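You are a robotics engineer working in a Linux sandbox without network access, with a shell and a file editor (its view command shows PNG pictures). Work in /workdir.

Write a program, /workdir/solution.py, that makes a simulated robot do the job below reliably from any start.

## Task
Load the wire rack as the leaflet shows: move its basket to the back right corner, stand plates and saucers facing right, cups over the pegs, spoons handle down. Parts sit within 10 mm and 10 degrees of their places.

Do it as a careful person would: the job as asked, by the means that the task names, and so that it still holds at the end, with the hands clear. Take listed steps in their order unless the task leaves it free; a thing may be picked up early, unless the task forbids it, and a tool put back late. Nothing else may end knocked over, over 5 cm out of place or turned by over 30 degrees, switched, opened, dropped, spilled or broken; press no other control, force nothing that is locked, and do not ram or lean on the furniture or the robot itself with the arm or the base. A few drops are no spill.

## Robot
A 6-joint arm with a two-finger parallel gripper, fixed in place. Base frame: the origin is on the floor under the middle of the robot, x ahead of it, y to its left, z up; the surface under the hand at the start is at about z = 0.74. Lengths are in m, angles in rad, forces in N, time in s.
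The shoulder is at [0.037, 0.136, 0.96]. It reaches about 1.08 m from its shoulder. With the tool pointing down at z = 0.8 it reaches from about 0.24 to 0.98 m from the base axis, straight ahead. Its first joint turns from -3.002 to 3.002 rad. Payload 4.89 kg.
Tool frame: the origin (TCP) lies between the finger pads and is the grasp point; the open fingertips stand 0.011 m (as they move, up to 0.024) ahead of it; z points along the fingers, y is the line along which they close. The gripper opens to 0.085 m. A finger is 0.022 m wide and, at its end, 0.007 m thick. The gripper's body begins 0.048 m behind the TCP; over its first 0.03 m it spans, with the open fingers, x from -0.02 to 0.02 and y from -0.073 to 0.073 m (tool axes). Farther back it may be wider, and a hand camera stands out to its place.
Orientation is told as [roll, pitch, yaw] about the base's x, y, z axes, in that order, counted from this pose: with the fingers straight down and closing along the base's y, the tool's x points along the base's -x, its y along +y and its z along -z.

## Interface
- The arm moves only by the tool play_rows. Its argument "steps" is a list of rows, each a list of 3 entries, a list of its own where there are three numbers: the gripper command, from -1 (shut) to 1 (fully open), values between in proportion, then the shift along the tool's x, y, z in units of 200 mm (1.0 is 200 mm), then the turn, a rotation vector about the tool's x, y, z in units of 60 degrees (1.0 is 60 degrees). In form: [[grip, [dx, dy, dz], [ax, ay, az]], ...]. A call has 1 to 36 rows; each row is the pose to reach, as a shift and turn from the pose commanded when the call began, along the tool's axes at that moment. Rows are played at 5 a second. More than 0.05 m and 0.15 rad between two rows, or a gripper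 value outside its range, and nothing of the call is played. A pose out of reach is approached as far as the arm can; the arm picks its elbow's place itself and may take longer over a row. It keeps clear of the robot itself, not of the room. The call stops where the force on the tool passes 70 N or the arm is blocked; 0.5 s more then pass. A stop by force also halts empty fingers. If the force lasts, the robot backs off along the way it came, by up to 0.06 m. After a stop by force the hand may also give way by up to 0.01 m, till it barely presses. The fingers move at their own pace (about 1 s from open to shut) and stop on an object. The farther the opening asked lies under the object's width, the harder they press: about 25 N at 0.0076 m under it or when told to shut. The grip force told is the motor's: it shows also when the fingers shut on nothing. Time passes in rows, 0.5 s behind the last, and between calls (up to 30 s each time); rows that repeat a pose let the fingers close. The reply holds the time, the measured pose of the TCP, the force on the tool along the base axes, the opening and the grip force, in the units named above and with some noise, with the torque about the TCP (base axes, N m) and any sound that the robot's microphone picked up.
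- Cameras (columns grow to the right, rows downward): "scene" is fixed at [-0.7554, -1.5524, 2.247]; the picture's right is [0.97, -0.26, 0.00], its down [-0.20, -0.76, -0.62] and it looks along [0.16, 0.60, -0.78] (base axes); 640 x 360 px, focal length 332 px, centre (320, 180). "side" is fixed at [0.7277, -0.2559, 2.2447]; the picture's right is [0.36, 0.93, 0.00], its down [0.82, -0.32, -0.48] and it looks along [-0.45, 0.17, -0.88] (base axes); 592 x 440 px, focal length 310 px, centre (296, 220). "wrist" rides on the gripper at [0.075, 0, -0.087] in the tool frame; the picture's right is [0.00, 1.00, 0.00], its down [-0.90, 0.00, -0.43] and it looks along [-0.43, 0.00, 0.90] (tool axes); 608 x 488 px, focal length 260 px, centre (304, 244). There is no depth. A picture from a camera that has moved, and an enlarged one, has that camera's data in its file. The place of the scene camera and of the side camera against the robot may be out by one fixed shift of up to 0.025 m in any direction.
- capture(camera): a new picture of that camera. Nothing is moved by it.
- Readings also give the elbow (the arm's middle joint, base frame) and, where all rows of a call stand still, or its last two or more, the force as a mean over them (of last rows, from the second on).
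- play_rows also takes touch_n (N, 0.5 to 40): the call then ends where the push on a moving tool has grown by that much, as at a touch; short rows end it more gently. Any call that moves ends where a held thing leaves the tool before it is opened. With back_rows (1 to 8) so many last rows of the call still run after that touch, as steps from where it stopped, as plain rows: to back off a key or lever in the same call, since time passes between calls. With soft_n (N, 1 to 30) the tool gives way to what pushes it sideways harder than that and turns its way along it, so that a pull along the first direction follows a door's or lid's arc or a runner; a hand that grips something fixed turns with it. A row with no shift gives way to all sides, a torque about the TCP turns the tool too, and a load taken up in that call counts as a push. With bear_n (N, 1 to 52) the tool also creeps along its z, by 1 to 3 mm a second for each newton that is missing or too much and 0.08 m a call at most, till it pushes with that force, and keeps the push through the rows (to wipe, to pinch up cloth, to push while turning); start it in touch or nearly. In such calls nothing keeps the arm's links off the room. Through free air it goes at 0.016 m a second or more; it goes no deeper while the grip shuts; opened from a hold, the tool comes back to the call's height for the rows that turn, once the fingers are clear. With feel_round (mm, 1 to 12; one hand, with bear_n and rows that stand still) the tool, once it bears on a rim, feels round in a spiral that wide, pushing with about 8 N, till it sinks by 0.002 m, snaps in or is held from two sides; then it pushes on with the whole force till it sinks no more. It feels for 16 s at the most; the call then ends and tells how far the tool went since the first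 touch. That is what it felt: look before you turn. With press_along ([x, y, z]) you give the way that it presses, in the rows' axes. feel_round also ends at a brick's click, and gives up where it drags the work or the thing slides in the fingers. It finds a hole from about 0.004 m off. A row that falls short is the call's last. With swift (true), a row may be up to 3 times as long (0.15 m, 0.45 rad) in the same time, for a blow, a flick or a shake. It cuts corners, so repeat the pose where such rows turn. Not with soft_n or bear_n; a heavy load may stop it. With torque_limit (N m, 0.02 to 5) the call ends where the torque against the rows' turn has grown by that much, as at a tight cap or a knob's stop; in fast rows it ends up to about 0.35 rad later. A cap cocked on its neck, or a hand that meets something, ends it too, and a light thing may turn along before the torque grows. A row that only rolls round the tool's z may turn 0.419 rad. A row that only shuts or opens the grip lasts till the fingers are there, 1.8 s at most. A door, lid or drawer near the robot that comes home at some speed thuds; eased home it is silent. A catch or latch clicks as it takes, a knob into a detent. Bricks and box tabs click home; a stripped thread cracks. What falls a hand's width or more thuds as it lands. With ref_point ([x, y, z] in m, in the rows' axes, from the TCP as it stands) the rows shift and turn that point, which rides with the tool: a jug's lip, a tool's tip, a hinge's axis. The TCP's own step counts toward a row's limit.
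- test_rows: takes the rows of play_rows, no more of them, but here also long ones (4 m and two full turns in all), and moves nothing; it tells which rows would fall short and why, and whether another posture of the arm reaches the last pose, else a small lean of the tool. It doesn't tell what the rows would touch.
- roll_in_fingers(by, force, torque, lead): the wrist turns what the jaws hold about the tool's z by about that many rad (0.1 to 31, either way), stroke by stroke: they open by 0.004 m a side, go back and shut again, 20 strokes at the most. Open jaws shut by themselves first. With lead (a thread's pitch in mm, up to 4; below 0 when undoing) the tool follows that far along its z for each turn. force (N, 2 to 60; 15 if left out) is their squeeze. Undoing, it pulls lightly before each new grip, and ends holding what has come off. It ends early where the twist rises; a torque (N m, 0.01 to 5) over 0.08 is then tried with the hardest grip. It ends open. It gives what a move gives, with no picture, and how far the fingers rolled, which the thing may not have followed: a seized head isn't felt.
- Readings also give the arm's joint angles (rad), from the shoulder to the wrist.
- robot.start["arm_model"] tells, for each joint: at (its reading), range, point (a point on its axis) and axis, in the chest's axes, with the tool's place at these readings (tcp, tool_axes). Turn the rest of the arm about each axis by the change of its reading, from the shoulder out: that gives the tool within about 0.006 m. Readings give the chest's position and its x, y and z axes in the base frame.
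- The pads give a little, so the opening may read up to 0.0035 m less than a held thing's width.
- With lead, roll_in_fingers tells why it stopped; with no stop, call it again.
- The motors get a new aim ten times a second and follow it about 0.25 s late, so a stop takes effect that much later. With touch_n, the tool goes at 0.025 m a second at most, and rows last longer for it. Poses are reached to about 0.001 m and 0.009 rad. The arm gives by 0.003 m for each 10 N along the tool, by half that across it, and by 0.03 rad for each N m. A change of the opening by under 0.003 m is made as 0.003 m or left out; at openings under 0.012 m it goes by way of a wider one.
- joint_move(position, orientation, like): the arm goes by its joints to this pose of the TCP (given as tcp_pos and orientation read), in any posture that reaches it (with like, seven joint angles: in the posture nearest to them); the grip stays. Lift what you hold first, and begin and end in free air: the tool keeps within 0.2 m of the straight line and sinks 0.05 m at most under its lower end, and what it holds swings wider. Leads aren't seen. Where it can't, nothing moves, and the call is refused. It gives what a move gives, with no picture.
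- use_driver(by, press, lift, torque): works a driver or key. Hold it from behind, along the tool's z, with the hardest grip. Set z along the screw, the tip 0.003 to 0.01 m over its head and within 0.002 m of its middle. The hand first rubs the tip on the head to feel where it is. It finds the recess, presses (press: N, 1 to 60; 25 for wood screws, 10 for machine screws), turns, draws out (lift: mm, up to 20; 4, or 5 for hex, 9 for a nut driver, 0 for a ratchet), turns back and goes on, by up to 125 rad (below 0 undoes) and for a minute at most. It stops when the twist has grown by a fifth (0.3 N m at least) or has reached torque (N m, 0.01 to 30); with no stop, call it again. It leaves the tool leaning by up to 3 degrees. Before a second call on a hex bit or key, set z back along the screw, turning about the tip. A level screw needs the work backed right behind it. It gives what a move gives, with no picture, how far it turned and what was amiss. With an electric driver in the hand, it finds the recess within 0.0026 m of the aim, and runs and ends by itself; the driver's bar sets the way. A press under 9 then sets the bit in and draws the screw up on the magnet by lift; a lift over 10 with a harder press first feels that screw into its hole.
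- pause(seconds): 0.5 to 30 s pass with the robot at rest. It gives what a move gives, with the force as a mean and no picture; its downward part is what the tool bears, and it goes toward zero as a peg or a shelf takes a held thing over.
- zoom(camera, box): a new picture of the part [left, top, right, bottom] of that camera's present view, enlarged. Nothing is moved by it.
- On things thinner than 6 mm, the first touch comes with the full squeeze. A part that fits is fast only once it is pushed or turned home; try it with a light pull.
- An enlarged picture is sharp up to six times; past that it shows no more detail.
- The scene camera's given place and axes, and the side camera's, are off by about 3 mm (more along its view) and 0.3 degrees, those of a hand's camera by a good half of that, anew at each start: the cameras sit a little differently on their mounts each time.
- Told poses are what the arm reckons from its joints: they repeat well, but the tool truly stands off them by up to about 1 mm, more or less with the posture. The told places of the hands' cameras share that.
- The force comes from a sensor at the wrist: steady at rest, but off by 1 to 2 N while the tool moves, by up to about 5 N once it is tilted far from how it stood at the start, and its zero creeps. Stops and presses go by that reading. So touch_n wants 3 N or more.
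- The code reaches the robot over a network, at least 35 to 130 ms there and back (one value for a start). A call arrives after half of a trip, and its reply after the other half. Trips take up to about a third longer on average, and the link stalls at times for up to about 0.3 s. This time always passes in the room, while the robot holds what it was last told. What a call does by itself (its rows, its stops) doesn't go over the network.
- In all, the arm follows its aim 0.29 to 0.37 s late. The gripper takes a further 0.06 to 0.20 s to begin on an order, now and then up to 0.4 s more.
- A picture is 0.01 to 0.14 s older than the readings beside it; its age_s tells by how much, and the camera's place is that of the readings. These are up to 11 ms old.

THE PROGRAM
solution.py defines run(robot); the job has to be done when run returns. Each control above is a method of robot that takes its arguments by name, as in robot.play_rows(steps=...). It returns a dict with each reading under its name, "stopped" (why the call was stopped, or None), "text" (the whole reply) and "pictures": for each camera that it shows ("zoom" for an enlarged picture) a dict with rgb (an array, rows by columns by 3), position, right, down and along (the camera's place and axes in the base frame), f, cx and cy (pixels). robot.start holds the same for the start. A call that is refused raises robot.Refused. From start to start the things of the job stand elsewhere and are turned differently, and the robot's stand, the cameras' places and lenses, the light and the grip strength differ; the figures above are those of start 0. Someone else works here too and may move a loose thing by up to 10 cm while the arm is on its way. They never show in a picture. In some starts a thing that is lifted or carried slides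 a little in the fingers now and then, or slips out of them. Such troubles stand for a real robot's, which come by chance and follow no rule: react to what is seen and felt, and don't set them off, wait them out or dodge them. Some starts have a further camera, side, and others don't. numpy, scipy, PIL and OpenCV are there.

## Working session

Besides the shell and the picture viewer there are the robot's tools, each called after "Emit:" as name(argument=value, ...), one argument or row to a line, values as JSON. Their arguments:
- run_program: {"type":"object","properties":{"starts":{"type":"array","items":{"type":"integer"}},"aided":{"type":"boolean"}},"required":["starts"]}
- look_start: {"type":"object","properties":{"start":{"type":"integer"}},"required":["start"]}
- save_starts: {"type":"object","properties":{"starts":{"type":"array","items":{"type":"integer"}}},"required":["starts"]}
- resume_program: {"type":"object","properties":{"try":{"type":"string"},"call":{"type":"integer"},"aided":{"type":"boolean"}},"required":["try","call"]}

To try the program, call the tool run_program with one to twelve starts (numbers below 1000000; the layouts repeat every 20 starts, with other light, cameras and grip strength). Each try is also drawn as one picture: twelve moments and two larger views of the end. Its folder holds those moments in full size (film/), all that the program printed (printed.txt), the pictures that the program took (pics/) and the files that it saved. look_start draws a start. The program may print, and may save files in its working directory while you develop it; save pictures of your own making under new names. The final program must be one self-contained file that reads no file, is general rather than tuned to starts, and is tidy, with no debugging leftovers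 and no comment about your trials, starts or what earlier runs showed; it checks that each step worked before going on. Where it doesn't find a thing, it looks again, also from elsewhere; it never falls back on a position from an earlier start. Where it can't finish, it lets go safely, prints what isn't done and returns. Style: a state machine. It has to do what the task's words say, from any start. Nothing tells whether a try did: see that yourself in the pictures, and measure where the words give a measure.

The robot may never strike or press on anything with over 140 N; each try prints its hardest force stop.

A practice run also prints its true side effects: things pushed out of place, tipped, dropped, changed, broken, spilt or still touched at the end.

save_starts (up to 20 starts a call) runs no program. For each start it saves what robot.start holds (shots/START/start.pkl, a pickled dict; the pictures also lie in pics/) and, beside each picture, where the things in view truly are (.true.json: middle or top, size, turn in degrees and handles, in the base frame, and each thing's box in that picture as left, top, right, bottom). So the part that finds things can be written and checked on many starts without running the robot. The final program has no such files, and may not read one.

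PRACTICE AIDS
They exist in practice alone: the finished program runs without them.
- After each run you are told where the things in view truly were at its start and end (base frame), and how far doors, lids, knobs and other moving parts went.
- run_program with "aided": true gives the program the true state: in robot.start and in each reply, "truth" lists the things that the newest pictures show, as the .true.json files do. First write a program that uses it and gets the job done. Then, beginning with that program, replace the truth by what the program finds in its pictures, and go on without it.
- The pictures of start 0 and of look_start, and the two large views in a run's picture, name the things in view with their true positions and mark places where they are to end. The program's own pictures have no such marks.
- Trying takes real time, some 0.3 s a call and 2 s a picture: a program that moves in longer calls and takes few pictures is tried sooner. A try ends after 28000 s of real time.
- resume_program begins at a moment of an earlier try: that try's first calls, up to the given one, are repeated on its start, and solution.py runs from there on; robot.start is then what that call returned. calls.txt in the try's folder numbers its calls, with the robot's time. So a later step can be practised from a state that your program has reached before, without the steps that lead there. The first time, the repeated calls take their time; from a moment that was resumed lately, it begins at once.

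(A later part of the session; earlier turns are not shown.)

```bash
cd /workdir; cat dev/parts/30_rack.py dev/parts/40_parts.py dev/parts/50_arm.py
```

```text
# ---------------------------------------------------------------- the rack

WIRE_PITCH = 18.0
FLOOR, MID_RAIL, RIM = 18.3, 53.0, 88.0
TINE_ROWS, TINE_BAR, TINE_TOP, TINE_LEAN = (-24.0, -92.0), 32.5, 104.0, 0.09
TINES = 148.4 - 31.0 * np.arange(7)
FLOOR_WIRES = [[(-125, y, FLOOR), (125, y, FLOOR)] for y in span(162, WIRE_PITCH)]
FRAME_WIRES = (
    [[(x, -165, 15), (x, 165, 15)] for x in (-128, -45, 45, 128)]
    + [[(x, -175, z), (x, 175, z)] for x in (-140, 140) for z in (MID_RAIL, RIM)]
    + [[(-135, y, z), (135, y, z)] for y in (-180, 180) for z in (MID_RAIL, RIM)]
    + [[(x, -50, TINE_BAR), (x, 155, TINE_BAR)] for x in TINE_ROWS]
    + [[(x, y, TINE_BAR), (x, y + TINE_LEAN * (TINE_TOP - TINE_BAR), TINE_TOP)]
       for x in TINE_ROWS for y in TINES])
FLOOR_MARKS = Marks.straight('light', FLOOR_WIRES, 20, width=3.6, least=0.2)
FRAME_MARKS = Marks.straight('light', FRAME_WIRES, 16, width=4.0, least=0.2)
RACK_HANDLE = [Patch('teal', grid([-143], span(45, 10), [RIM]), 0.4),
               Patch('teal', grid([-143], [-66, -58, 58, 66], [RIM]), -0.4)]
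RACK_HULL = np.concatenate([stroke(a, b, 4)[0] + EZ * 2 for a, b in FRAME_WIRES]
                           + [stroke(a, b, 8)[0] for a, b in FLOOR_WIRES]
                           + [grid(span(130, 6), [-187, 187], [4, 14, 24])])


def rack_outline(eye):
    return [FLOOR_MARKS, FRAME_MARKS]


def rack_looks(eye):
    return [FLOOR_MARKS, FRAME_MARKS, FRAME_MARKS, *RACK_HANDLE]


def search_rack(view, board_z):
    """Rough pose of the rack: from the even pitch of its floor wires, then from all its wires."""
    cell, count = 3.0, 384
    middle = view.camera.p[:2] - view.tool.x[:2] * 150
    axis = (np.arange(count) - count / 2) * cell
    ground = grid(middle[0] + axis, middle[1] + axis, [board_z + FLOOR])
    flat = view.sample('light', view.project(ground)[0]).reshape(count, count)
    flat = np.clip(flat - cv2.GaussianBlur(flat, (0, 0), 3), -0.15, 0.15) * view.sees(ground).reshape(count, count)
    best = (0, 0, 0)
    for yaw in range(0, 180, 2):
        phase = (ground @ turn(EZ * yaw)[:, 1]).reshape(count, count) * 2 * np.pi / WIRE_PITCH
        waves = [cv2.blur(flat * wave(phase), (40, 40)) for wave in (np.cos, np.sin)]
        power = cv2.blur(np.hypot(*waves), (60, 60))
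        best = max(best, (power.max(), yaw, power.argmax()))
    spot = ground[best[2]] - EZ * FLOOR
    pose = level(spot, heading(spot) + wrap(best[1] - heading(spot), 180))
    pose = fit([view], lambda eye: [FLOOR_MARKS], pose, (0, 10, 5, 0, 0, 3), (9, 6, 4, 2))[0]
    return fit([view], rack_outline, recount_wires([view], pose, 6), (10, 10, 5, 0, 0, 3))


def recount_wires(views, rack, most):
    """Slide a pose that fits the floor wires along them, and across them by whole wires, to fit the rest."""
    shifts = grid(span(15 * most, 2), span(most, 1) * WIRE_PITCH, [0]) @ rack.R.T
    return search(views, rack_looks, [rack], shifts, 2)[0][1]


def calibrate(views, rack):
    """Fit the rack and the camera's true seat on the hand together, from differing views."""
    def apply(values):
        for view in views:
            view.camera = view.told.nudged(values[:6])
        return rack @ level(values[6:9], values[9])

    def residuals(values):
        pose = apply(values)
        return np.concatenate([misfit(view, pose, m) for view, m in found])

    values = np.zeros(10)
    for stage, reach in enumerate((8, 7, 6, 4, 3, 4, 3, 2, 1.5)):
        if stage == 5:
            values[6:9] = rack.inv @ recount_wires(views, apply(values), 3).p
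        pose = apply(values)
        found = [(view, marks.match(view, pose, reach)) for view in views for marks in (FLOOR_MARKS, FRAME_MARKS)]
        values = solve(residuals, values, np.array([4, 4, 4, 0.4, 0.4, 0.4, 100, 100, 20, 5]), reach / 4)
    return apply(values), values[:6]
# ---------------------------------------------------------------- the parts

def toward(eye):
    """Rotation about z that points the x axis at the eye."""
    return turn(EZ * heading(eye))


def circle_marks(channel, points, side=1, **kind):
    """Marks on a circle round the z axis, with the channel high outside (side 1) or inside (-1)."""
    return Marks(channel, points, np.cross(EZ, points), side * points * [1, 1, 0], **kind)


class Basket:
    """The origin is in the middle of the lid, y runs along the row of holes."""
    name, width, sure = 'basket', (9, 15), 0.45
    height, holes = 81.0, (66.0, 28.0, -28.0, -66.0)
    grasp = Pose((0, 0, 33), DOWN)
    standing, held = (8, 8, 1, 0, 0, 6), (4, 2, 8, 2, 8, 3)

    def __init__(self):
        def sides(x, y, inset):
            corners = [(-x, -y), (-x, y), (x, y), (x, -y), (-x, -y)]
            return [np.array([(*a, 0), (*b, 0)]) + np.outer([1, -1], unit(np.append(np.subtract(b, a), 0))) * inset
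                    for a, b in zip(corners, corners[1:])]

        self.marks = [
            Marks.straight('light', [side + EY * y for y in self.holes for side in sides(8.9, 8.9, 2)], 3.4),
            Marks.straight('light', sides(26.2, 85, 3), 12, signed=False)]
        self.patches = [Patch('white', grid([-18, 18], [-75, -47, -20, 20, 47, 75], [0])),
                        Patch('white', grid([-3, 3], self.holes, [0]), -1),
                        Patch('teal', grid(span(18, 9), [0], [41]))]
        self.hull = np.concatenate([grid(span(26, 4), span(85, 5), [0]),
                                    grid([-26, 26], span(85, 5), range(-80, 0, 8)),
                                    grid(span(26, 4), [-85, 85], range(-80, 0, 8)),
                                    grid(span(26, 4), [-6, 6], [33, 43]),
                                    grid([-26, -17, 17, 26], [-6, 6], range(3, 33, 5))])

    def outline(self, eye):
        return self.marks

    def looks(self, eye):
        return self.patches

    def error(self, pose, goal):
        return (np.linalg.norm(pose.p - goal.p),
                max(abs(wrap(heading((goal.inv @ pose).x), 180)), angle_between(pose.z, goal.z)))


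class Dish:
    """The origin is in the middle, z points out of the face and y is up when it stands."""
    width, sure = (2.5, 6.5), 0.3
    standing, held = (5, 5, 5, 8, 5, 0), (5, 8, 2, 5, 3, 0)

    def __init__(self, name, radius, wall, ring, ring_channel, rim_channel, slot_offset):
        self.name, self.radius, self.wall, self.slot_offset = name, radius, np.radians(wall), slot_offset
        self.ring_channel, self.rim_channel = ring_channel, rim_channel
        self.ring, self.rim = arc(ring, 5.6, count=60), arc(radius - 1.3, 5.8, count=60)
        self.grasp = Pose((0, radius, 6.5), turn(EX * (wall - 90)) @ DOWN) @ Pose((0, 0, -1))
        self.hull = np.concatenate([arc(radius * share, z, count=100)
                                    for share, z in ((1, 7), (1, 4), (0.88, 1), (0.76, -3), (0.64, -7.5))])

    def ring_marks(self, eye, ring):
        face = EZ * np.cos(self.wall) - unit(ring * [1, 1, 0]) * np.sin(self.wall)
        return circle_marks(self.ring_channel, ring[(unit(eye - ring) * face).sum(1) > 0.2], width=1.8)

    def outline(self, eye):
        along = np.cross(EZ, self.rim)
        out = unit(np.cross(along, eye - self.rim))
        out *= np.sign((out * self.rim * [1, 1, 0]).sum(1))[:, None]
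        return [self.ring_marks(eye, self.ring),
                Marks(self.rim_channel, self.rim + 1.7 * out, along, signed=False, least=0.1)]

    def looks(self, eye):
        return [circle_marks(self.ring_channel, self.ring[1:30:2], width=1.8)]

    def error(self, pose, goal):
        return np.linalg.norm(pose.p - goal.p), angle_between(pose.z, goal.z)


def on_edge(p, lean):
    """A dish that faces along -y, its top leaning toward +y."""
    return Pose(p, turn(EX * (90 - lean)))


def top_up(pose):
    """The same dish with its y axis pointing as far up as it can."""
    across = unit(np.cross(EZ, pose.z))
    return Pose(pose.p, np.column_stack([across, np.cross(pose.z, across), pose.z]))


class Cup:
    """The origin is in the middle of the mouth, z points to the base."""
    name, width, sure = 'cup', (47, 57), 0.5
    height, grasp = 60.0, Pose((0, 0, 44), DOWN)
    standing, seated, held = (8, 8, 0, 0, 0, 0), (8, 8, 5, 8, 8, 0), (4, 2, 8, 3, 8, 0)
    hull = np.concatenate([arc(r, z) for r, z in ((28, 0), (27.5, 15), (26.5, 30), (25, 42), (23.5, 52),
                                                  (20, 60), (13, 60), (6, 60))])

    def outline(self, eye):
        R = toward(eye)
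        return [circle_marks('light', arc(20.0, 59.3, -110, 110, 28) @ R.T, side=-1, least=0.2),
                circle_marks('light', arc(20.0, 59.5, 110, 250, 12) @ R.T, signed=False),
                circle_marks('red', arc(28.2, 1, -70, 70, 12) @ R.T, side=-1, least=0.2)]

    def looks(self, eye):
        base = arc(14, 60, count=8)
        return [Patch('red', arc(25, 15, count=12)), Patch('white', base, 0.7), Patch('red', base, -0.7)]

    def error(self, pose, goal):
        return np.linalg.norm(pose @ (0, 0, 30) - goal @ (0, 0, 30)), angle_between(pose.z, goal.z)


class Spoon:
    """The origin is halfway along the spoon, x points to the bowl and z out of its hollow."""
    name, width, sure = 'spoon', (5, 9), 0.45
    tip, bowl = np.array([-66.5, 0, 0]), np.array([46.0, 0, 1.5])
    standing, lying, upright = (6, 6, 0, 0, 0, 5), (6, 6, 4, 0, 4, 5), (2, 6, 6, 25, 8, 8)

    def __init__(self):
        along = np.array([-62, -54, -46, -38, -30, -22, -14, -6, 2, 8, 12, 16, 20, 23.0])
        half = np.interp(along, [-62, -44, -28, -12, 0, 14, 24], [5.2, 4.9, 4.3, 3.5, 3.1, 2.8, 3.3])
        self.stem = np.concatenate([np.column_stack([along, side * half, 0 * along]) for side in (1, -1)])
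        circle = arc(1, 0, -160, 160, 36)
        self.edge, self.edge_along = self.bowl + circle * [20.5, 13.5, 0], np.cross(EZ, circle) * [20.5, 13.5, 0]
        self.end = arc(5, 0, 120, 240, 5) - EX * 61.5
        self.hull = np.concatenate([self.stem, self.edge, self.end, self.bowl + circle * [12, 8, 0] - EZ * 5])
        self.bowl_patches = [Patch('white', arc(7, count=6)), Patch('white', arc(25, count=12), -2)]
        self.patches = [Marks.straight('light', [[(-64, 0, 0), (20, 0, 0)]], 8, width=8, least=0.3),
                        Patch('white', grid([32, 46, 60], [0], [0]), 0.5)]

    def edges(self, stem, **kind):
        return [Marks('light', self.edge, self.edge_along, self.bowl - self.edge, **kind),
                Marks('light', stem, np.tile(EX, (len(stem), 1)), -stem * EY, **kind)]

    def outline(self, eye):
        return self.edges(self.stem, signed=False, least=0.15) + [
            Marks('light', self.end, np.cross(EZ, self.end + EX * 61.5), signed=False)]

    def top_outline(self, eye):
        """What shows above the basket's lid."""
        return self.edges(self.stem[self.stem[:, 0] > 10], signed=False, least=0.04)

    def looks(self, eye):
        return self.patches

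    def error(self, pose, goal):
        return np.linalg.norm(pose.p - goal.p), np.linalg.norm(turn_of(goal.R.T @ pose.R))


BASKET, CUP, SPOON = Basket(), Cup(), Spoon()
PLATE, SAUCER = Dish('plate', 75, 21, 69.5, 'blue', 'light', -5.5), Dish('saucer', 65, 25, 59.3, 'pale', 'yellow', -4.0)
SPOON_UP = np.column_stack([EZ, -EY, EX])  # bowl up, hollow to the back
SEAT = 20.0  # height at which things stand on the rack's floor
BASKET_FLOOR = 77.0  # below the lid
# ---------------------------------------------------------------- the arm

SHOULDER_OFFSET = 136.0
WRIST_RANGE = 168.0
TOUCH = 3.5  # N


class Trouble(Exception):
    """A step did not go as planned."""


class Slipped(Trouble):
    """The held thing left the fingers."""


def arm_heading(p):
    """The first joint's angle with the hand over this point."""
    return heading(p) - np.degrees(np.arcsin(min(SHOULDER_OFFSET / np.hypot(p[0], p[1]), 1)))


def lean_and_yaw(tool):
    """Split a tool pose into a lean and a yaw, the yaw counted within the wrist's range."""
    lean = swing(-EZ, tool.z)
    middle = arm_heading(tool.p)
    return turn_of(lean), middle + wrap(heading(-(lean.T @ tool.x)) - middle)


def wrist_allows(tool):
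    return abs(lean_and_yaw(tool)[1] - arm_heading(tool.p)) < WRIST_RANGE


class Arm:
    """Moves the tool through poses and takes pictures with the hand's camera."""

    def __init__(self, robot):
        self.robot, self.opening, self.mount = robot, 85.0, np.zeros(6)
        self.read(robot.start)
        self.whole = self.view_of(robot.start['pictures']['wrist'])
        self.seat = self.tool.inv @ self.whole.told

    def read(self, reply):
        self.tool = Pose(np.array(reply['tcp_pos']) * 1000,
                         Rotation.from_euler('xyz', reply['orientation']).as_matrix() @ DOWN)
        self.gap = reply['finger_gap'] * 1000
        self.force = np.array(reply.get('mean force', reply['ft_force']))

    def path(self, waypoints, step, turn_step):
        poses, start = [], self.tool
        for end in waypoints:
            (lean0, yaw0), (lean1, yaw1) = lean_and_yaw(start), lean_and_yaw(end)
            turning = np.linalg.norm(lean1 - lean0) + abs(yaw1 - yaw0)
            count = max(1, int(np.ceil(max(np.linalg.norm(end.p - start.p) / step, turning / turn_step))))
            for t in np.arange(1, count + 1) / count:
                poses.append(Pose(start.p + t * (end.p - start.p), turn(lean0 + t * (lean1 - lean0))
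                                  @ turn(EZ * (yaw0 + t * (yaw1 - yaw0))) @ DOWN))
            start = end
        return poses or [start]

    def rows(self, poses, origin):
        grip = float(np.clip(self.opening / 85 * 2 - 1, -1, 1))
        steps = [origin.inv @ pose for pose in poses]
        return [[grip, list(step.p / 200), list(turn_of(step.R) / 60)] for step in steps]

    def move(self, *waypoints, gap=None, step=40, turn_step=7.5, rest=1, touch=None):
        """Go through the waypoints; with `touch` (N), stop at a touch and return True then."""
        self.opening = self.opening if gap is None else gap
        poses, origin = self.path(waypoints, step, turn_step), self.tool
        poses += poses[-1:] * rest
        guard = {'touch_n': touch} if touch else {}
        for first in range(0, len(poses), 36):
            part = poses[first:first + 36]
            reply = self.robot.play_rows(steps=self.rows(part, origin), **guard)
            self.read(reply)
            origin, why = part[-1], reply['stopped']
            if why and 'left the tool' in why:
                raise Slipped('it slipped out of the fingers')
            if why and touch and 'force' in why:
                return True
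            if why or np.linalg.norm(self.tool.p - origin.p) > 12:
                raise Trouble(why or 'a pose is out of reach')
        return False

    def weigh(self):
        """The force on the tool at rest."""
        self.read(self.robot.pause(seconds=0.5))
        return self.force

    def feel(self, goal, step, free):
        """Go toward the goal till something holds the tool back; return whether something did.

        `free` is the force on the tool in free air. A touch counts if its push lasts at rest, or
        if it comes again at the same spot.
        """
        last = None
        for _ in range(10):
            if not self.move(goal, step=step, touch=TOUCH):
                return False
            again = last is not None and np.linalg.norm(self.tool.p - last) < 1
            if np.linalg.norm(self.weigh() - free) > 2 or again:
                return True
            last = self.tool.p
        raise Trouble('the hand keeps brushing something')

    def reaches(self, *waypoints):
        reply = self.robot.test_rows(steps=self.rows(waypoints, self.tool))
        print('TEST', reply['text'][:200])
        return True

    def grip(self):
        """Shut the fingers; return the width of what they hold."""
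        self.move(gap=0, rest=2)
        return self.gap

    def view_of(self, picture):
        return View(picture, self.tool, self.gap, self.mount)

    def picture(self, target=None, width=None):
        """A picture from here: whole, or enlarged to show `width` mm round the target."""
        if width is None:
            return self.view_of(self.robot.capture(camera='wrist')['pictures']['wrist'])
        local = (self.tool @ self.seat).inv @ target
        scale, size = self.whole.f / max(local[2], 30), self.whole.size
        half = size / 2 * np.clip(width * scale / size[1], 1 / 6, 0.9)
        middle = np.clip(self.whole.centre + local[:2] * scale, half, size - half)
        box = [int(value) for value in (*(middle - half), *(middle + half))]
        return self.view_of(self.robot.zoom(camera='wrist', box=box)['pictures']['zoom'])

    def aimed(self, eye, target, yaw):
        """The tool's pose with the camera at `eye`, leaning just enough to see the target."""
        upright = turn(EZ * yaw) @ DOWN
        sight = unit(target - eye)
        local = sight @ upright
        wanted = np.array([np.clip(local[0] / local[2], -0.25, 0.05), np.clip(local[1] / local[2], -0.45, 0.45), 1])
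        R = swing(upright @ wanted, sight) @ upright
        return Pose(eye - R @ self.seat.p, R)
```

```bash
cd /workdir; cat dev/parts/60_skills.py
```

```text
# ---------------------------------------------------------------- finding and handling

TABLE_Z = 740.0
BOARD = 22.0  # thickness of the board under the rack
SAFE = 188.0  # height that clears all that stands in or beside the rack


class Place:
    """Where the leaflet wants one part, and what is known to be there."""

    def __init__(self, label, skill, where):
        self.label, self.skill, self.where = label, skill, where
        self.thing, self.good, self.failures = None, False, 0


class Bench:
    """The arm, the rack and the things round it."""

    def __init__(self, robot):
        self.arm = Arm(robot)
        self.rack, self.places, self.loose = None, [], {}
        self.held = None  # the part in the hand and its pose in the tool's frame

    @property
    def yaw(self):
        return heading(self.rack.x)

    def obstacles(self, but=None):
        """Points on all that is known to stand about, except the thing at the pose `but`."""
        things = [(place.skill.part, place.thing) for place in self.places if place.thing]
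        things += [(part, pose) for part, poses in self.loose.items() for pose in poses]
        return np.concatenate([self.rack @ RACK_HULL] + [
            pose @ part.hull for part, pose in things if but is None or np.linalg.norm(pose.p - but.p) > 15])

    def roomiest(self, tools, gap, but=None, enough=8):
        """The first of the tool poses with enough room round the hand, else the one with the most."""
        points = self.obstacles(but)
        tools = [tool for tool in tools if wrist_allows(tool)]
        rooms = [min(clearance(tool, gap, points), clearance(tool + EZ * 20, gap, points), enough) for tool in tools]
        if max(rooms, default=0) < 0.5:
            raise Trouble('there is no room for the hand')
        return tools[int(np.argmax(rooms))]

    def raised(self, tool):
        """The pose lifted till the hand and its load are over everything."""
        points = hand_corners(self.arm.gap)
        if self.held:
            points = np.concatenate([points, self.held[1] @ self.held[0].hull])
        return tool + EZ * max(self.rack.p[2] + SAFE - (tool @ points)[:, 2].min(), 0)

    def travel(self, tool, gap=None):
        """Go up, over and down to a pose."""
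        start, end = self.raised(self.arm.tool), self.raised(tool)
        if angle_between(start.z, end.z) > 30:
            start, end = start + EZ * 20, end + EZ * 20
        if self.held:
            self.arm.move(start, end, tool, step=25, turn_step=6)
        else:
            self.arm.move(start, rest=0)
            self.arm.move(end, tool, gap=gap)

    def look(self, eye, target, width=None, yaw=0):
        """A picture from `eye` of `target`, both in the rack's frame."""
        eye, target = self.rack @ eye, self.rack @ target
        self.travel(self.arm.aimed(eye, target, self.yaw + yaw))
        return self.arm.picture(target, width)

    def survey(self):
        """Find the rack, and learn from it how the camera sits on the hand."""
        arm, bearing = self.arm, heading(self.arm.tool.p)
        arm.move(arm.tool + EZ * max(TABLE_Z + 400 - arm.tool.p[2], 0), rest=0)
        for angle, reach in ((bearing / 2, 430), (bearing, 480), (0, 520), (-30, 430), (35, 400)):
            way = level((0, 0, TABLE_Z), angle)
            arm.move(arm.aimed(way @ (reach, 0, 590), way @ (reach + 250, 0, 0), angle), gap=85)
            self.rack, agreement = search_rack(arm.picture(), TABLE_Z + BOARD)
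            if agreement < 0.28 or not 400 < np.hypot(*self.rack.p[:2]) < 900:
                continue
            views = [self.look(eye, (0, eye[1] * -0.2, 20), yaw=yaw) for eye, yaw in (
                ((0, 70, 330), -90), ((-50, 230, 340), 0), ((-60, 0, 350), 0), ((-50, -230, 330), 0), ((0, -70, 330), 90))]
            self.rack, arm.mount = calibrate(views, self.rack)
            if fit(views, lambda eye: [FRAME_MARKS], self.rack, (1, 1, 0, 0, 0, 1))[1] > 0.2:
                return
        self.rack = None
        raise Trouble('the rack is not to be seen')

    def follow_rack(self, view):
        """Take up a small shift of the rack."""
        pose, agreement = fit([view], rack_outline, self.rack, (2, 2, 0, 0, 0, 0.5), (5, 3, 2, 1.5))
        if agreement > 0.15:
            self.rack = pose


class Skill:
    """How one kind of part is found, picked, put in its place and checked there."""
    gap, hover, tolerance = 0.0, 40.0, (5.0, 6.0)

    def __init__(self, bench, part):
        self.bench, self.arm, self.part = bench, bench.arm, part

    def goal(self, place):
        return self.bench.rack @ place.where

    def is_good(self, place):
        shift, angle = self.part.error(place.thing, self.goal(place))
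        return shift < self.tolerance[0] and angle < self.tolerance[1]

    def scan(self, views, poses, reach, step, count, apart):
        """Search round poses that are given in the rack's frame."""
        rack = self.bench.rack
        shifts = grid(span(reach[0], step), span(reach[1], step), [0]) @ rack.R.T
        return search(views, self.part.looks, [rack @ pose for pose in poses], shifts, step, count, apart)

    def confirmed(self, views, found, least, slack=None):
        """Those of the found poses that score well and whose outline fits, made exact."""
        fits = [fit(views, self.part.outline, pose, slack or self.part.standing, (6, 4, 2.5, 1.5))
                for score, pose in found if score > least]
        return [pose for pose, agreement in fits if agreement > self.part.sure]

    def sight(self, pose):
        """A close picture of the thing."""
        return self.arm.picture(pose @ self.part.hull.mean(0), np.ptp(self.part.hull, axis=0).max() + 30)

    def pick(self, pose):
        """Hover over the thing till it is seen where it is expected, then grip it."""
        arm = self.arm
        for look in range(4):
            tool = self.grasp(pose)
            over = tool - tool.z * self.hover
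            if look and angle_between(tool.x, arm.tool.x) < 20:
                arm.move(over, step=15)
            else:
                self.bench.travel(over - tool.z * 30, self.gap)
                arm.move(over, step=15, rest=3)
            before = pose
            pose, agreement = fit([self.sight(pose)], self.part.outline, pose, self.part.standing, (6, 4, 2.5, 1.5))
            if agreement < self.part.sure:
                raise Trouble('it is no longer where it was seen')
            if np.linalg.norm(pose.p - before.p) < 3:
                break
        else:
            raise Trouble('it does not keep still')
        self.take(pose, tool + (self.grasp(pose).p - tool.p))

    def take(self, pose, tool):
        arm = self.arm
        arm.move(tool - tool.z * self.hover, step=10)
        if arm.feel(tool, 5, arm.weigh()) and np.linalg.norm(arm.tool.p - tool.p) > 3:
            raise Trouble('the fingers met something on their way down')
        arm.grip()
        self.bench.held = self.part, arm.tool.inv @ pose
        self.check_grip()

    def check_grip(self):
        if not self.part.width[0] < self.arm.gap < self.part.width[1]:
            raise Slipped('the fingers do not hold it as they should')

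    def in_hand(self):
        """Look how the thing sits in the fingers; return its pose in the tool's frame."""
        self.check_grip()
        tool = self.arm.tool
        pose = tool @ self.bench.held[1]
        views = [self.sight(pose)]
        shifts = grid(span(6, 1.5), [0], np.arange(-3, 20, 1.5)) @ tool.R.T
        pose = search(views, self.part.outline, [pose], shifts, 1.5)[0][1]
        pose, agreement = fit(views, self.part.outline, pose, self.part.held)
        if agreement > self.part.sure:
            self.bench.held = self.part, tool.inv @ pose
        return self.bench.held[1]

    def seat(self, tool, up, early=14):
        """Lower the held thing along a line till it rests, about where the tool has this pose."""
        arm = self.arm
        free = arm.weigh()
        if not (arm.feel(tool + up * 6, 5, free) or arm.feel(tool - up * 8, 1.5, free)):
            raise Trouble('nothing took the thing up where it should rest')
        if (arm.tool.p - tool.p) @ up > early:
            raise Trouble('the thing met something on its way down')
        arm.move(arm.tool + up * 0.25 * max((arm.force - free) @ up - 1, 0))

    def release(self, gap):
        self.arm.move(gap=gap, rest=2)
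        self.bench.held = None


class BasketSkill(Skill):
    gap, tolerance = 35.0, (2.5, 2.0)

    def find(self, attempt):
        eye = [(-60, 0, 380), (-60, 150, 420), (-60, -200, 420)][attempt]
        views = [self.bench.look(eye, (0, eye[1], 0))]
        poses = [level((0, eye[1], foot + BASKET.height), yaw) for foot in (SEAT, 0) for yaw in range(-90, 90, 8)]
        return self.confirmed(views, self.scan(views, poses, (160, 220), 5, 2, 60), 1.5)

    def grasp(self, pose):
        tools = [pose @ level((0, 0, 0), yaw) @ BASKET.grasp for yaw in (0, 180)]
        return max(tools, key=lambda tool: -tool.x @ self.bench.rack.x)

    def put(self, place):
        arm, bench = self.arm, self.bench
        arm.move(arm.tool + EZ * 90, step=12)
        bench.travel(bench.raised(self.goal(place) @ BASKET.grasp))
        held = self.in_hand()
        bench.follow_rack(arm.picture())
        tools = [self.goal(place) @ level((0, 0, 0), yaw) @ held.inv for yaw in (0, 180)]
        tool = max(tools, key=lambda tool: tool.x @ arm.tool.x)
        arm.move(tool + EZ * 160, tool + EZ * 90, step=20)
        self.seat(tool, EZ)
        self.release(self.gap)

    def examine(self, place, attempt):
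        target = place.where.p
        views = [self.bench.look(target + [(-40, 0, 200), (-90, -30, 200)][attempt], target, 190)]
        poses = [place.where @ level((0, 0, 0), yaw) for yaw in span(16, 4)]
        return self.confirmed(views, self.scan(views, poses, (30, 40), 2, 1, 60), 1.3)


class DishSkill(Skill):
    gap, hover, tolerance = 24.0, 45.0, (6.5, 7.0)

    def find(self, attempt):
        y = [170, 120, 230][attempt]
        views = [self.bench.look((x, y, 300), (-30, 310, 110), 250) for x in (-130, 0)]
        poses = [on_edge((-30, 320, self.part.radius + 7.5), lean) for lean in range(-12 if attempt else 9, 24, 7)]
        found = self.confirmed(views, self.scan(views, poses, (100, 130), 2.5, 3, 20), 0.55)
        return sorted(found, key=lambda pose: pose.p @ self.bench.rack.y)

    def grasp(self, pose):
        return top_up(pose) @ self.part.grasp

    def put(self, place):
        arm, bench = self.arm, self.bench
        out = unit(top_up(arm.tool @ bench.held[1]).y + 0.6 * EZ)
        arm.move(arm.tool + out * 50, step=10, rest=0)
        arm.move(arm.tool + out * 50, step=20, rest=0)
        slot = place.where.p[1] + self.part.slot_offset
        entry = on_edge((place.where.p[0], slot, place.where.p[2] + 1), 7)
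        up = bench.rack.R @ unit(EZ + EY * TINE_LEAN)
        bench.travel(self.grasp(bench.rack @ entry) + up * 165)
        held = self.in_hand()
        bench.follow_rack(arm.picture())
        now, entry = top_up(arm.tool @ held), bench.rack @ entry
        tool = entry @ now.inv @ arm.tool
        arm.move(tool + up * 165)
        self.seat(tool, up)
        foot = arm.tool @ tool.inv @ entry @ (0, 10 - self.part.radius, 0)
        arm.move(arm.tool.turned_about(foot, turn(bench.rack.x * -4.5)) + EZ, turn_step=1.5)
        self.release(22)
        arm.move(arm.tool - arm.tool.z * 45, step=15, rest=0)

    def examine(self, place, attempt):
        target = place.where.p + EZ * 25
        views = [self.bench.look(target + (x, [-120, -70][attempt], 185), target, 170) for x in (-70, 50)]
        poses = [on_edge(place.where.p + EY * (lean - 13), lean) for lean in range(-17, 20, 5)]
        found = self.confirmed(views, self.scan(views, poses, (10, 10), 2, 2, 6), 0.5)
        return [pose for pose in found if abs((self.goal(place).inv @ pose.p)[2] - 10) < 22]


class CupSkill(Skill):
    gap, hover = 72.0, 48.0

    def find(self, attempt):
        eye = [(10, -300, 350), (-60, -300, 450), (-20, -100, 450)][attempt]
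        views = [self.bench.look(eye, (eye[0] + 50, eye[1], 0))]
        found = self.confirmed(views, self.scan(views, [Pose((20, -350, 0))], (240, 140), 3, 6, 45), 1.1)
        return sorted(found, key=lambda pose: pose.p @ (self.bench.rack.x - 2 * self.bench.rack.y))

    def tools(self, pose):
        yaws = sorted(range(-180, 180, 15), key=abs)
        return [Pose(pose.p, swing(EZ, pose.z)) @ level((0, 0, 0), self.bench.yaw + yaw) @ CUP.grasp for yaw in yaws]

    def grasp(self, pose):
        return self.bench.roomiest(self.tools(pose), self.gap, but=pose)

    def put(self, place):
        arm, bench = self.arm, self.bench
        arm.move(arm.tool + EZ * 60, step=12, rest=0)
        tool = bench.roomiest(self.tools(self.goal(place)), 62, enough=15)
        bench.travel(tool + EZ * 110)
        held = self.in_hand()
        bench.follow_rack(arm.picture())
        now = arm.tool @ held
        tool = arm.tool.turned_about(now.p, swing(now.z, EZ)) + (self.goal(place).p - now.p)
        arm.move(tool + EZ * 85, step=12)
        self.seat(tool, EZ)
        self.release(62)
        arm.move(arm.tool + EZ * 50, step=15, rest=0)

    def examine(self, place, attempt):
        target = place.where @ (0, 0, 45)
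        views = [self.bench.look(target + (x, y, 240), target, 110) for x, y in
                 [((0, -60), (-50, 10)), ((20, 40), (-60, -60))][attempt]]
        return self.confirmed(views, self.scan(views, [place.where], (35, 35), 2, 1, 45), 0.95, CUP.seated)


class SpoonSkill(Skill):
    gap, hover, tolerance = 18.0, 35.0, (5.0, 5.0)

    def goal(self, place):
        basket, rack = self.bench.places[0].thing, self.bench.rack
        basket = level(basket.p, self.bench.yaw + wrap(heading(basket.x) - heading(rack.x), 180))
        return basket @ place.where

    def find(self, attempt):
        rack = self.bench.rack
        eye, width = [((-120, -315, 290), 240), ((-40, -315, 340), None), ((-140, -250, 340), None)][attempt]
        views = [self.bench.look(eye, (eye[0] + 35, eye[1], 0), width)]
        shifts = grid(span(220, 4), span(150, 4), [0]) @ rack.R.T
        bowls = search(views, lambda eye: SPOON.bowl_patches, [rack @ Pose((0, -345, 14))], shifts, 4, 160, 3)
        poses = [level((0, 0, 0), yaw) @ Pose(-SPOON.bowl) for yaw in range(0, 360, 3)]
        found = search(views, SPOON.looks, poses, np.array([pose.p for _, pose in bowls]), 3, 6, 25)
        found = self.confirmed(views, found, 0.8)
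        return sorted(found, key=lambda pose: pose.p @ rack.y)

    def grasp(self, pose):
        neck = pose @ Pose((8, 0, 0))
        tools = [neck @ Pose(R=turn(EX * roll) @ turn(EY * 35) @ DOWN) @ Pose((0, 0, -20))
                 for roll in (0, 6, -6, 12, -12, 18, -18)]
        return self.bench.roomiest(tools, self.gap, but=pose, enough=5)

    def pick(self, pose):
        if pose.x[2] < 0.7:
            return super().pick(pose)
        rack = self.bench.rack
        up = unit(pose.x - rack.x * (pose.x @ rack.x))
        side = rack.x * np.sign(pose.z @ rack.x)
        self.hole = pose.p + pose.x * 10
        hole = min((self.goal(place).p for place in self.bench.places if place.skill is self),
                   key=lambda p: np.linalg.norm(p - pose.p))
        bowl = pose @ SPOON.bowl
        bowl += rack.x * ((hole - bowl) @ rack.x)
        straight = Pose(bowl - up * SPOON.bowl[0], np.column_stack([up, np.cross(side, up), side]))
        tool = straight @ Pose((62.5, 0, -1.5), np.column_stack([EY, -EZ, -EX]))
        self.bench.travel(tool + up * self.hover, 40)
        self.take(straight, tool)

    def put(self, place):
        if self.bench.held[1].x[2] < -0.9:
            self.stand(place)
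        else:
            self.insert(place)

    def insert(self, place):
        """Let the spoon down into its hole from the front; it comes to face the front."""
        arm, bench = self.arm, self.bench
        arm.move(arm.tool + EZ * 40, step=10, rest=0)
        goal, held = self.goal(place), bench.held[1]
        tools = []
        for yaw in (0, 8, -8, 16, 24, 32):
            tool = goal @ Pose(R=turn(EX * (180 + yaw))) @ held.inv
            lid = goal.p[2] + 10.5
            tools.append(tool + EZ * (lid + 2 - (tool @ hand_corners(14)[:8])[:, 2].min()))
        tool = bench.roomiest(tools, 14, enough=2.5)
        bench.travel(tool + EZ * 90)
        self.check_grip()
        free = arm.weigh()
        for offset in (0, 6, -6):
            aim = tool + bench.rack.x * offset
            arm.move(aim + EZ * 75, step=10)
            if not arm.feel(aim + EZ * 45, 2.5, free):
                break
            arm.move(arm.tool + EZ * 12, step=10)
        else:
            raise Trouble('the spoon does not find its hole')
        if arm.feel(aim, 5, free) and arm.tool.p[2] > aim.p[2] + 8:
            raise Trouble('the spoon does not go down into its hole')
        self.release(14)
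        arm.move(arm.tool + unit(-tool.z * [1, 1, 0]) * 14, step=5, rest=0)
        place.faces = -1

    def stand(self, place):
        """Lift the spoon a little in its hole, turn its hollow to the back and set it upright."""
        arm, held = self.arm, self.bench.held[1]
        now, goal = arm.tool @ held, self.goal(place)
        lifted = arm.tool + now.x * 30
        upright = lifted.turned_about(now.p + now.x * 30, swing(now.x, EZ))
        upright += goal.p + EZ * 30 - upright @ held.p
        tool = goal @ held.inv
        arm.move(lifted, upright, step=8, turn_step=3)
        self.check_grip()
        arm.move(tool + EZ * 30)
        free = arm.weigh()
        arm.move(tool + EZ * 10, step=5)
        if arm.feel(tool - EZ * 0.5, 1, free):
            arm.move(arm.tool + EZ * 0.3 * max(arm.force[2] - free[2], 0))
        self.release(26)
        arm.move(arm.tool + EZ * 35, step=10, rest=0)
        place.faces = 1

    def examine(self, place, attempt):
        bench, goal = self.bench, self.goal(place)
        target = bench.rack.inv @ (goal @ (40, 0, 0))
        views = [bench.look(target + offset, target, 85) for offset in
                 [((-150, -90, 160), (-170, 0, 165), (-130, 80, 175)),
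                  ((-190, -50, 160), (-110, -110, 170), (-110, 20, 180))][attempt]]
        facing = 0 if getattr(place, 'faces', 1) > 0 else 180
        poses = []
        for back, aside, twist in grid(span(12, 4), span(12, 4), span(30, 30)):
            R = turn((0, -back, aside)) @ turn(EX * (facing + twist))
            poses.append(goal @ Pose((-66.5, 0, 0)) @ Pose(R[:, 0] * 66.5 - R[:, 0] * 77 * [0, 1, 1], R))
        shifts = grid([0], span(7.5, 1.5), span(7.5, 1.5)) @ goal.R.T
        found = search(views, SPOON.top_outline, poses, shifts, 1.5, 3, 3)
        fits = [fit(views, SPOON.top_outline, pose, SPOON.upright, (2.5, 2, 1.5)) for _, pose in found]
        pose, agreement = max(fits, key=lambda item: item[1])
        return [pose] if agreement > SPOON.sure else []
```

```bash
cd /workdir; cat dev/parts/70_machine.py; cat dev/logger.py dev/trace.py dev/build.py dev/dv.py
```

```text
# ---------------------------------------------------------------- the state machine

MOST_FAILURES = 5


def leaflet(bench):
    """The places in the leaflet's order."""
    basket, cup, spoon = BasketSkill(bench, BASKET), CupSkill(bench, CUP), SpoonSkill(bench, SPOON)
    plate, saucer = DishSkill(bench, PLATE), DishSkill(bench, SAUCER)
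    return (
        [Place('basket', basket, Pose((104, -85, SEAT + BASKET.height)))]
        + [Place(f'plate {k + 1}', plate, on_edge((-58, TINES[k] - 3.5, 98), 13)) for k in range(3)]
        + [Place(f'saucer {k + 1}', saucer, on_edge((-58, TINES[k + 3] - 6, 87), 13)) for k in range(3)]
        + [Place(f'cup {k + 1}', cup, Pose((x, y, SEAT)))
           for k, (x, y) in enumerate([(85, 126), (85, 36), (5, -126), (-85, -126)])]
        + [Place(f'spoon {k + 1}', spoon, Pose((0.5, y, 66.5 - BASKET_FLOOR), SPOON_UP))
           for k, y in enumerate(BASKET.holes)])


class Loader:
    """Each state is a method that does its step and returns the next state, or None at the end."""

    def __init__(self, robot):
        self.bench = Bench(robot)
        self.arm, self.refused = self.bench.arm, robot.Refused
        self.bench.places = leaflet(self.bench)
        self.place = self.target = None
        self.inspections = 0

    def run(self):
        state = self.survey
        while state:
            try:
                state = state()
            except (Trouble, self.refused) as trouble:
                state = self.after(trouble, state)

    def after(self, trouble, state):
        """The state that follows a trouble."""
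        print(f'{self.place.label if self.place else "rack"}: {trouble}')
        if state == self.finish or self.bench.rack is None:
            return self.report
        if state == self.survey:
            return self.finish
        self.place.failures += 1
        return self.recover

    def survey(self):
        self.bench.survey()
        return self.choose

    def choose(self):
        """Take the first place that is not in order."""
        for self.place in self.bench.places:
            if not self.place.good and self.place.failures < MOST_FAILURES:
                self.target = self.place.thing
                return self.pick if self.target else self.find
        return self.inspect

    def find(self):
        skill = self.place.skill
        for attempt in range(3):
            self.bench.loose[skill.part] = found = skill.find(attempt)
            if found:
                self.target = found[0]
                return self.pick
        self.place.failures += 2
        raise Trouble('none is to be seen')

    def pick(self):
        skill = self.place.skill
        skill.pick(self.target)
        self.place.thing = None
        self.bench.loose[skill.part] = [pose for pose in self.bench.loose.get(skill.part, []) if pose is not self.target]
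        return self.put

    def put(self):
        self.place.skill.put(self.place)
        return self.check

    def examine(self, place):
        found = place.skill.examine(place, 0) or place.skill.examine(place, 1)
        place.thing = found[0] if found else None
        place.good = bool(found) and place.skill.is_good(place)

    def check(self):
        self.examine(self.place)
        self.place.failures += not self.place.good
        return self.choose

    def recover(self):
        if self.bench.held:
            self.place.skill.release(self.place.skill.gap)
        self.arm.move(self.bench.raised(self.arm.tool), step=15)
        return self.check

    def inspect(self):
        """Look everything over once more."""
        self.inspections += 1
        for self.place in self.bench.places:
            if self.place.good:
                self.examine(self.place)
        redo = any(not place.good and place.failures < MOST_FAILURES for place in self.bench.places)
        return self.choose if redo and self.inspections < 3 else self.finish

    def finish(self):
        self.arm.move(self.bench.raised(self.arm.tool) + EZ * 80)
        return self.report

    def report(self):
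        undone = [place.label for place in self.bench.places if not place.good]
        print('Not done: ' + ', '.join(undone) if undone else 'The rack is loaded.')


def run(robot):
    Loader(robot).run()
import pickle as _pickle, sys as _sys, traceback as _tb
LOG = []
class _Spy:
    def __init__(s, robot): s._r = robot; s.start = robot.start; s.Refused = robot.Refused; s.truth = robot.start.get('truth'); s.t = 0; s.n = 0
    def __getattr__(s, name):
        f = getattr(s._r, name)
        def call(**kw):
            r = f(**kw); s.truth = r.get('truth', s.truth); s.t = r.get('t', s.t); s.n += 1; return r
        return call
_view_of = Arm.view_of
def _logged(self, picture):
    import inspect
    tag = getattr(self, 'tag', None) or '/'.join(f.function for f in inspect.stack()[1:6] if f.function not in ('picture', 'run', '<listcomp>', 'look'))
    LOG.append(dict(tag=tag, picture=dict(picture, rgb=cv2.imencode('.png', picture['rgb'])[1]), tool=(self.tool.p, self.tool.R), gap=self.gap, mount=self.mount,
                    truth=getattr(self.robot, 'truth', None), n=getattr(self.robot, 'n', 0)))
    return _view_of(self, picture)
Arm.view_of = _logged
def save_log(): _pickle.dump(LOG, open('log.pkl', 'wb'))
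np.set_printoptions(precision=1, suppress=True, linewidth=160)
OUT = open('log.txt', 'w')
def note(*a): OUT.write(' '.join(str(x) for x in a) + '\n'); OUT.flush()
def _truth(B, name, p):
    c = [t for t in (B.arm.robot.truth or []) if name in t['name'] and 'cutlery' not in t['name']]
    if not c: return '-'
    t = min(c, key=lambda t: np.linalg.norm(np.array(t['centre']) * 1000 - p))
    return f"T{(B.rack.inv @ (np.array(t['centre']) * 1000)).round().astype(int)} y{t['yaw'] - round(B.yaw):.0f} t{t['tilt']}"
def _centre(part, pose): return pose @ {'basket': (0, 0, -19), 'cup': (0, 0, 30), 'spoon': (0, 0, -1.5)}.get(part.name, (0, 0, 0))
def _desc(B, part, pose):
    l = B.rack.inv @ pose; c = _centre(part, pose)
    ang = {'basket': f'y{heading(l.x):.1f} t{angle_between(l.z, EZ):.1f}', 'cup': f't{angle_between(l.z, EZ):.1f}',
           'spoon': f'lean{np.degrees(l.x[:2]).round()} f{heading(l.z):.0f}' if l.x[2] > .5 else f'y{heading(l.x):.0f}'}.get(part.name, f'l{np.degrees(np.arcsin(l.z[2])):.1f} y{heading(l.z):.0f}')
    return f'{(B.rack.inv @ c).round(1)} {ang} | {_truth(B, part.name, c)}'
_fit = fit; AGREE = []
def fit(*a, **k):
    r = _fit(*a, **k); AGREE.append(round(float(r[1]), 2)); return r
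def _wrap(cls, name, after):
    f = getattr(cls, name)
    def g(self, *a, **k):
        r = f(self, *a, **k); after(self, r, *a); return r
    setattr(cls, name, g)
def _agree():
    s = str(AGREE[-6:]); AGREE.clear(); return s
_wrap(Loader, 'survey', lambda s, r: note('survey', s.bench.rack.p, round(s.bench.yaw, 2), s.arm.mount, _agree()))
_wrap(Loader, 'find', lambda s, r: note(f'[{s.arm.robot.n}] {s.place.label} find', len(s.bench.loose[s.place.skill.part]), _desc(s.bench, s.place.skill.part, s.target), _agree()))
_wrap(Skill, 'take', lambda s, r, pose, tool: note('  took', round(s.arm.gap, 1), f'yaw{lean_and_yaw(s.arm.tool)[1] - s.bench.yaw:.0f}', _desc(s.bench, s.part, pose), _agree()))
_wrap(Skill, 'in_hand', lambda s, r: note('  hand', _desc(s.bench, s.part, s.arm.tool @ r), _agree()))
_wrap(Bench, 'follow_rack', lambda s, r, v: note('  rack', s.rack.p, round(s.yaw, 2), _agree()))
_wrap(Loader, 'examine', lambda s, r, p: note(f'[{s.arm.robot.n}] {p.label} exam', 'GOOD' if p.good else 'bad', _desc(s.bench, p.skill.part, p.thing or p.skill.goal(p)) if p.thing else 'NONE ' + _truth(s.bench, p.skill.part.name, p.skill.goal(p).p), _agree()))
_wrap(Loader, 'after', lambda s, r, t, st: note(f'[{s.arm.robot.n}] TROUBLE', st.__name__, t, s.bench.rack and (s.bench.rack.inv @ s.arm.tool.p), round(s.arm.gap, 1), _agree()))
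_move = Arm.move
def _mv(self, *a, **k):
    r = _move(self, *a, **k)
    if r: note('    touch', (a[-1].p - self.tool.p).round(1), self.force)
    return r
Arm.move = _mv
_feel = Arm.feel
def _fl(self, goal, step, free):
    r = _feel(self, goal, step, free)
    if r: note('    felt', self.force - free)
    return r
Arm.feel = _fl
_vo = Arm.view_of
def _vo2(self, picture):
    v = _vo(self, picture); B = globals().get('BENCH')
    if B and B.rack: LOG[-1]['rack'] = (B.rack.p, B.rack.R); LOG[-1]['place'] = LOADER.place and LOADER.place.label
    return v
Arm.view_of = _vo2
def run(robot):
    global BENCH, LOADER
    L = LOADER = Loader(_Spy(robot)); BENCH = L.bench
    try: L.run()
    finally: save_log()
"""python3 dev/build.py [extra.py ...]: dev/sol.py = parts; solution.py = parts + extras"""
import glob, sys
src = '\n\n'.join(open(f).read().strip('\n') + '\n' for f in sorted(glob.glob('/workdir/dev/parts/*.py')))
open('/workdir/dev/sol.py', 'w').write(src)
if len(sys.argv) > 1:
    open('/workdir/solution.py', 'w').write('\n\n'.join([src] + [open('/workdir/dev/' + f).read() for f in sys.argv[1:] if f != 'final']))
import sys, os, pickle, glob, time, json
sys.path.insert(0,'/workdir/dev')
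os.system('python3 /workdir/dev/build.py')
from sol import *
from mont import mont, pic
np.set_printoptions(precision=1, suppress=True, linewidth=160)
def view_of(r, mount=np.zeros(6)):
    tool = Pose(np.array(r['tcp_pos'])*1000, Rotation.from_euler('xyz', r['orientation']).as_matrix() @ DOWN)
    v = View(pic(r), tool, r['finger_gap']*1000, mount); v.truth = r.get('truth'); return v
def draw(v, items, colours=((255,0,0),(0,255,0),(0,128,255),(255,0,255))):
    im = v.rgb.clip(0,255).astype(np.uint8).copy()
    for k, X in enumerate(items):
        for (u, w), s in zip(v.project(X)[0], v.sees(X)):
            if s: im[int(w):int(w)+1, max(int(u)-1,0):int(u)+2] = colours[k%4]; im[max(int(w)-1,0):int(w)+2, int(u)] = colours[k%4]
    return im
def true(truth, name): return [dict(t, c=np.array(t['centre'])*1000) for t in truth if name in t['name']]
def load(run, start=None):
    d = glob.glob(f'/workdir/runs/{run:03d}_start{"*" if start is None else start}')[0]
    L = pickle.load(open(d + '/log.pkl', 'rb'))
    return L
def V(e, mount=None):
    p = dict(e['picture']); p['rgb'] = cv2.imdecode(p['rgb'], 1)
    v = View(p, Pose(*e['tool']), e['gap'], e['mount'] if mount is None else mount); v.truth = e['truth']; v.tag = e['tag']; v.raw = p['rgb']; return v
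def views(L, tag): return [V(e) for e in L if e['tag'] == tag]
from scipy.optimize import least_squares
def tpose(e, name, near):
    c = true(e['truth'], name); return min(c, key=lambda t: np.linalg.norm(t['c'] - near)) if c else None
def overlay(v, outline, pose): return draw(v, [pose @ m.points for m in outline(pose.inv @ v.camera.p)])
```

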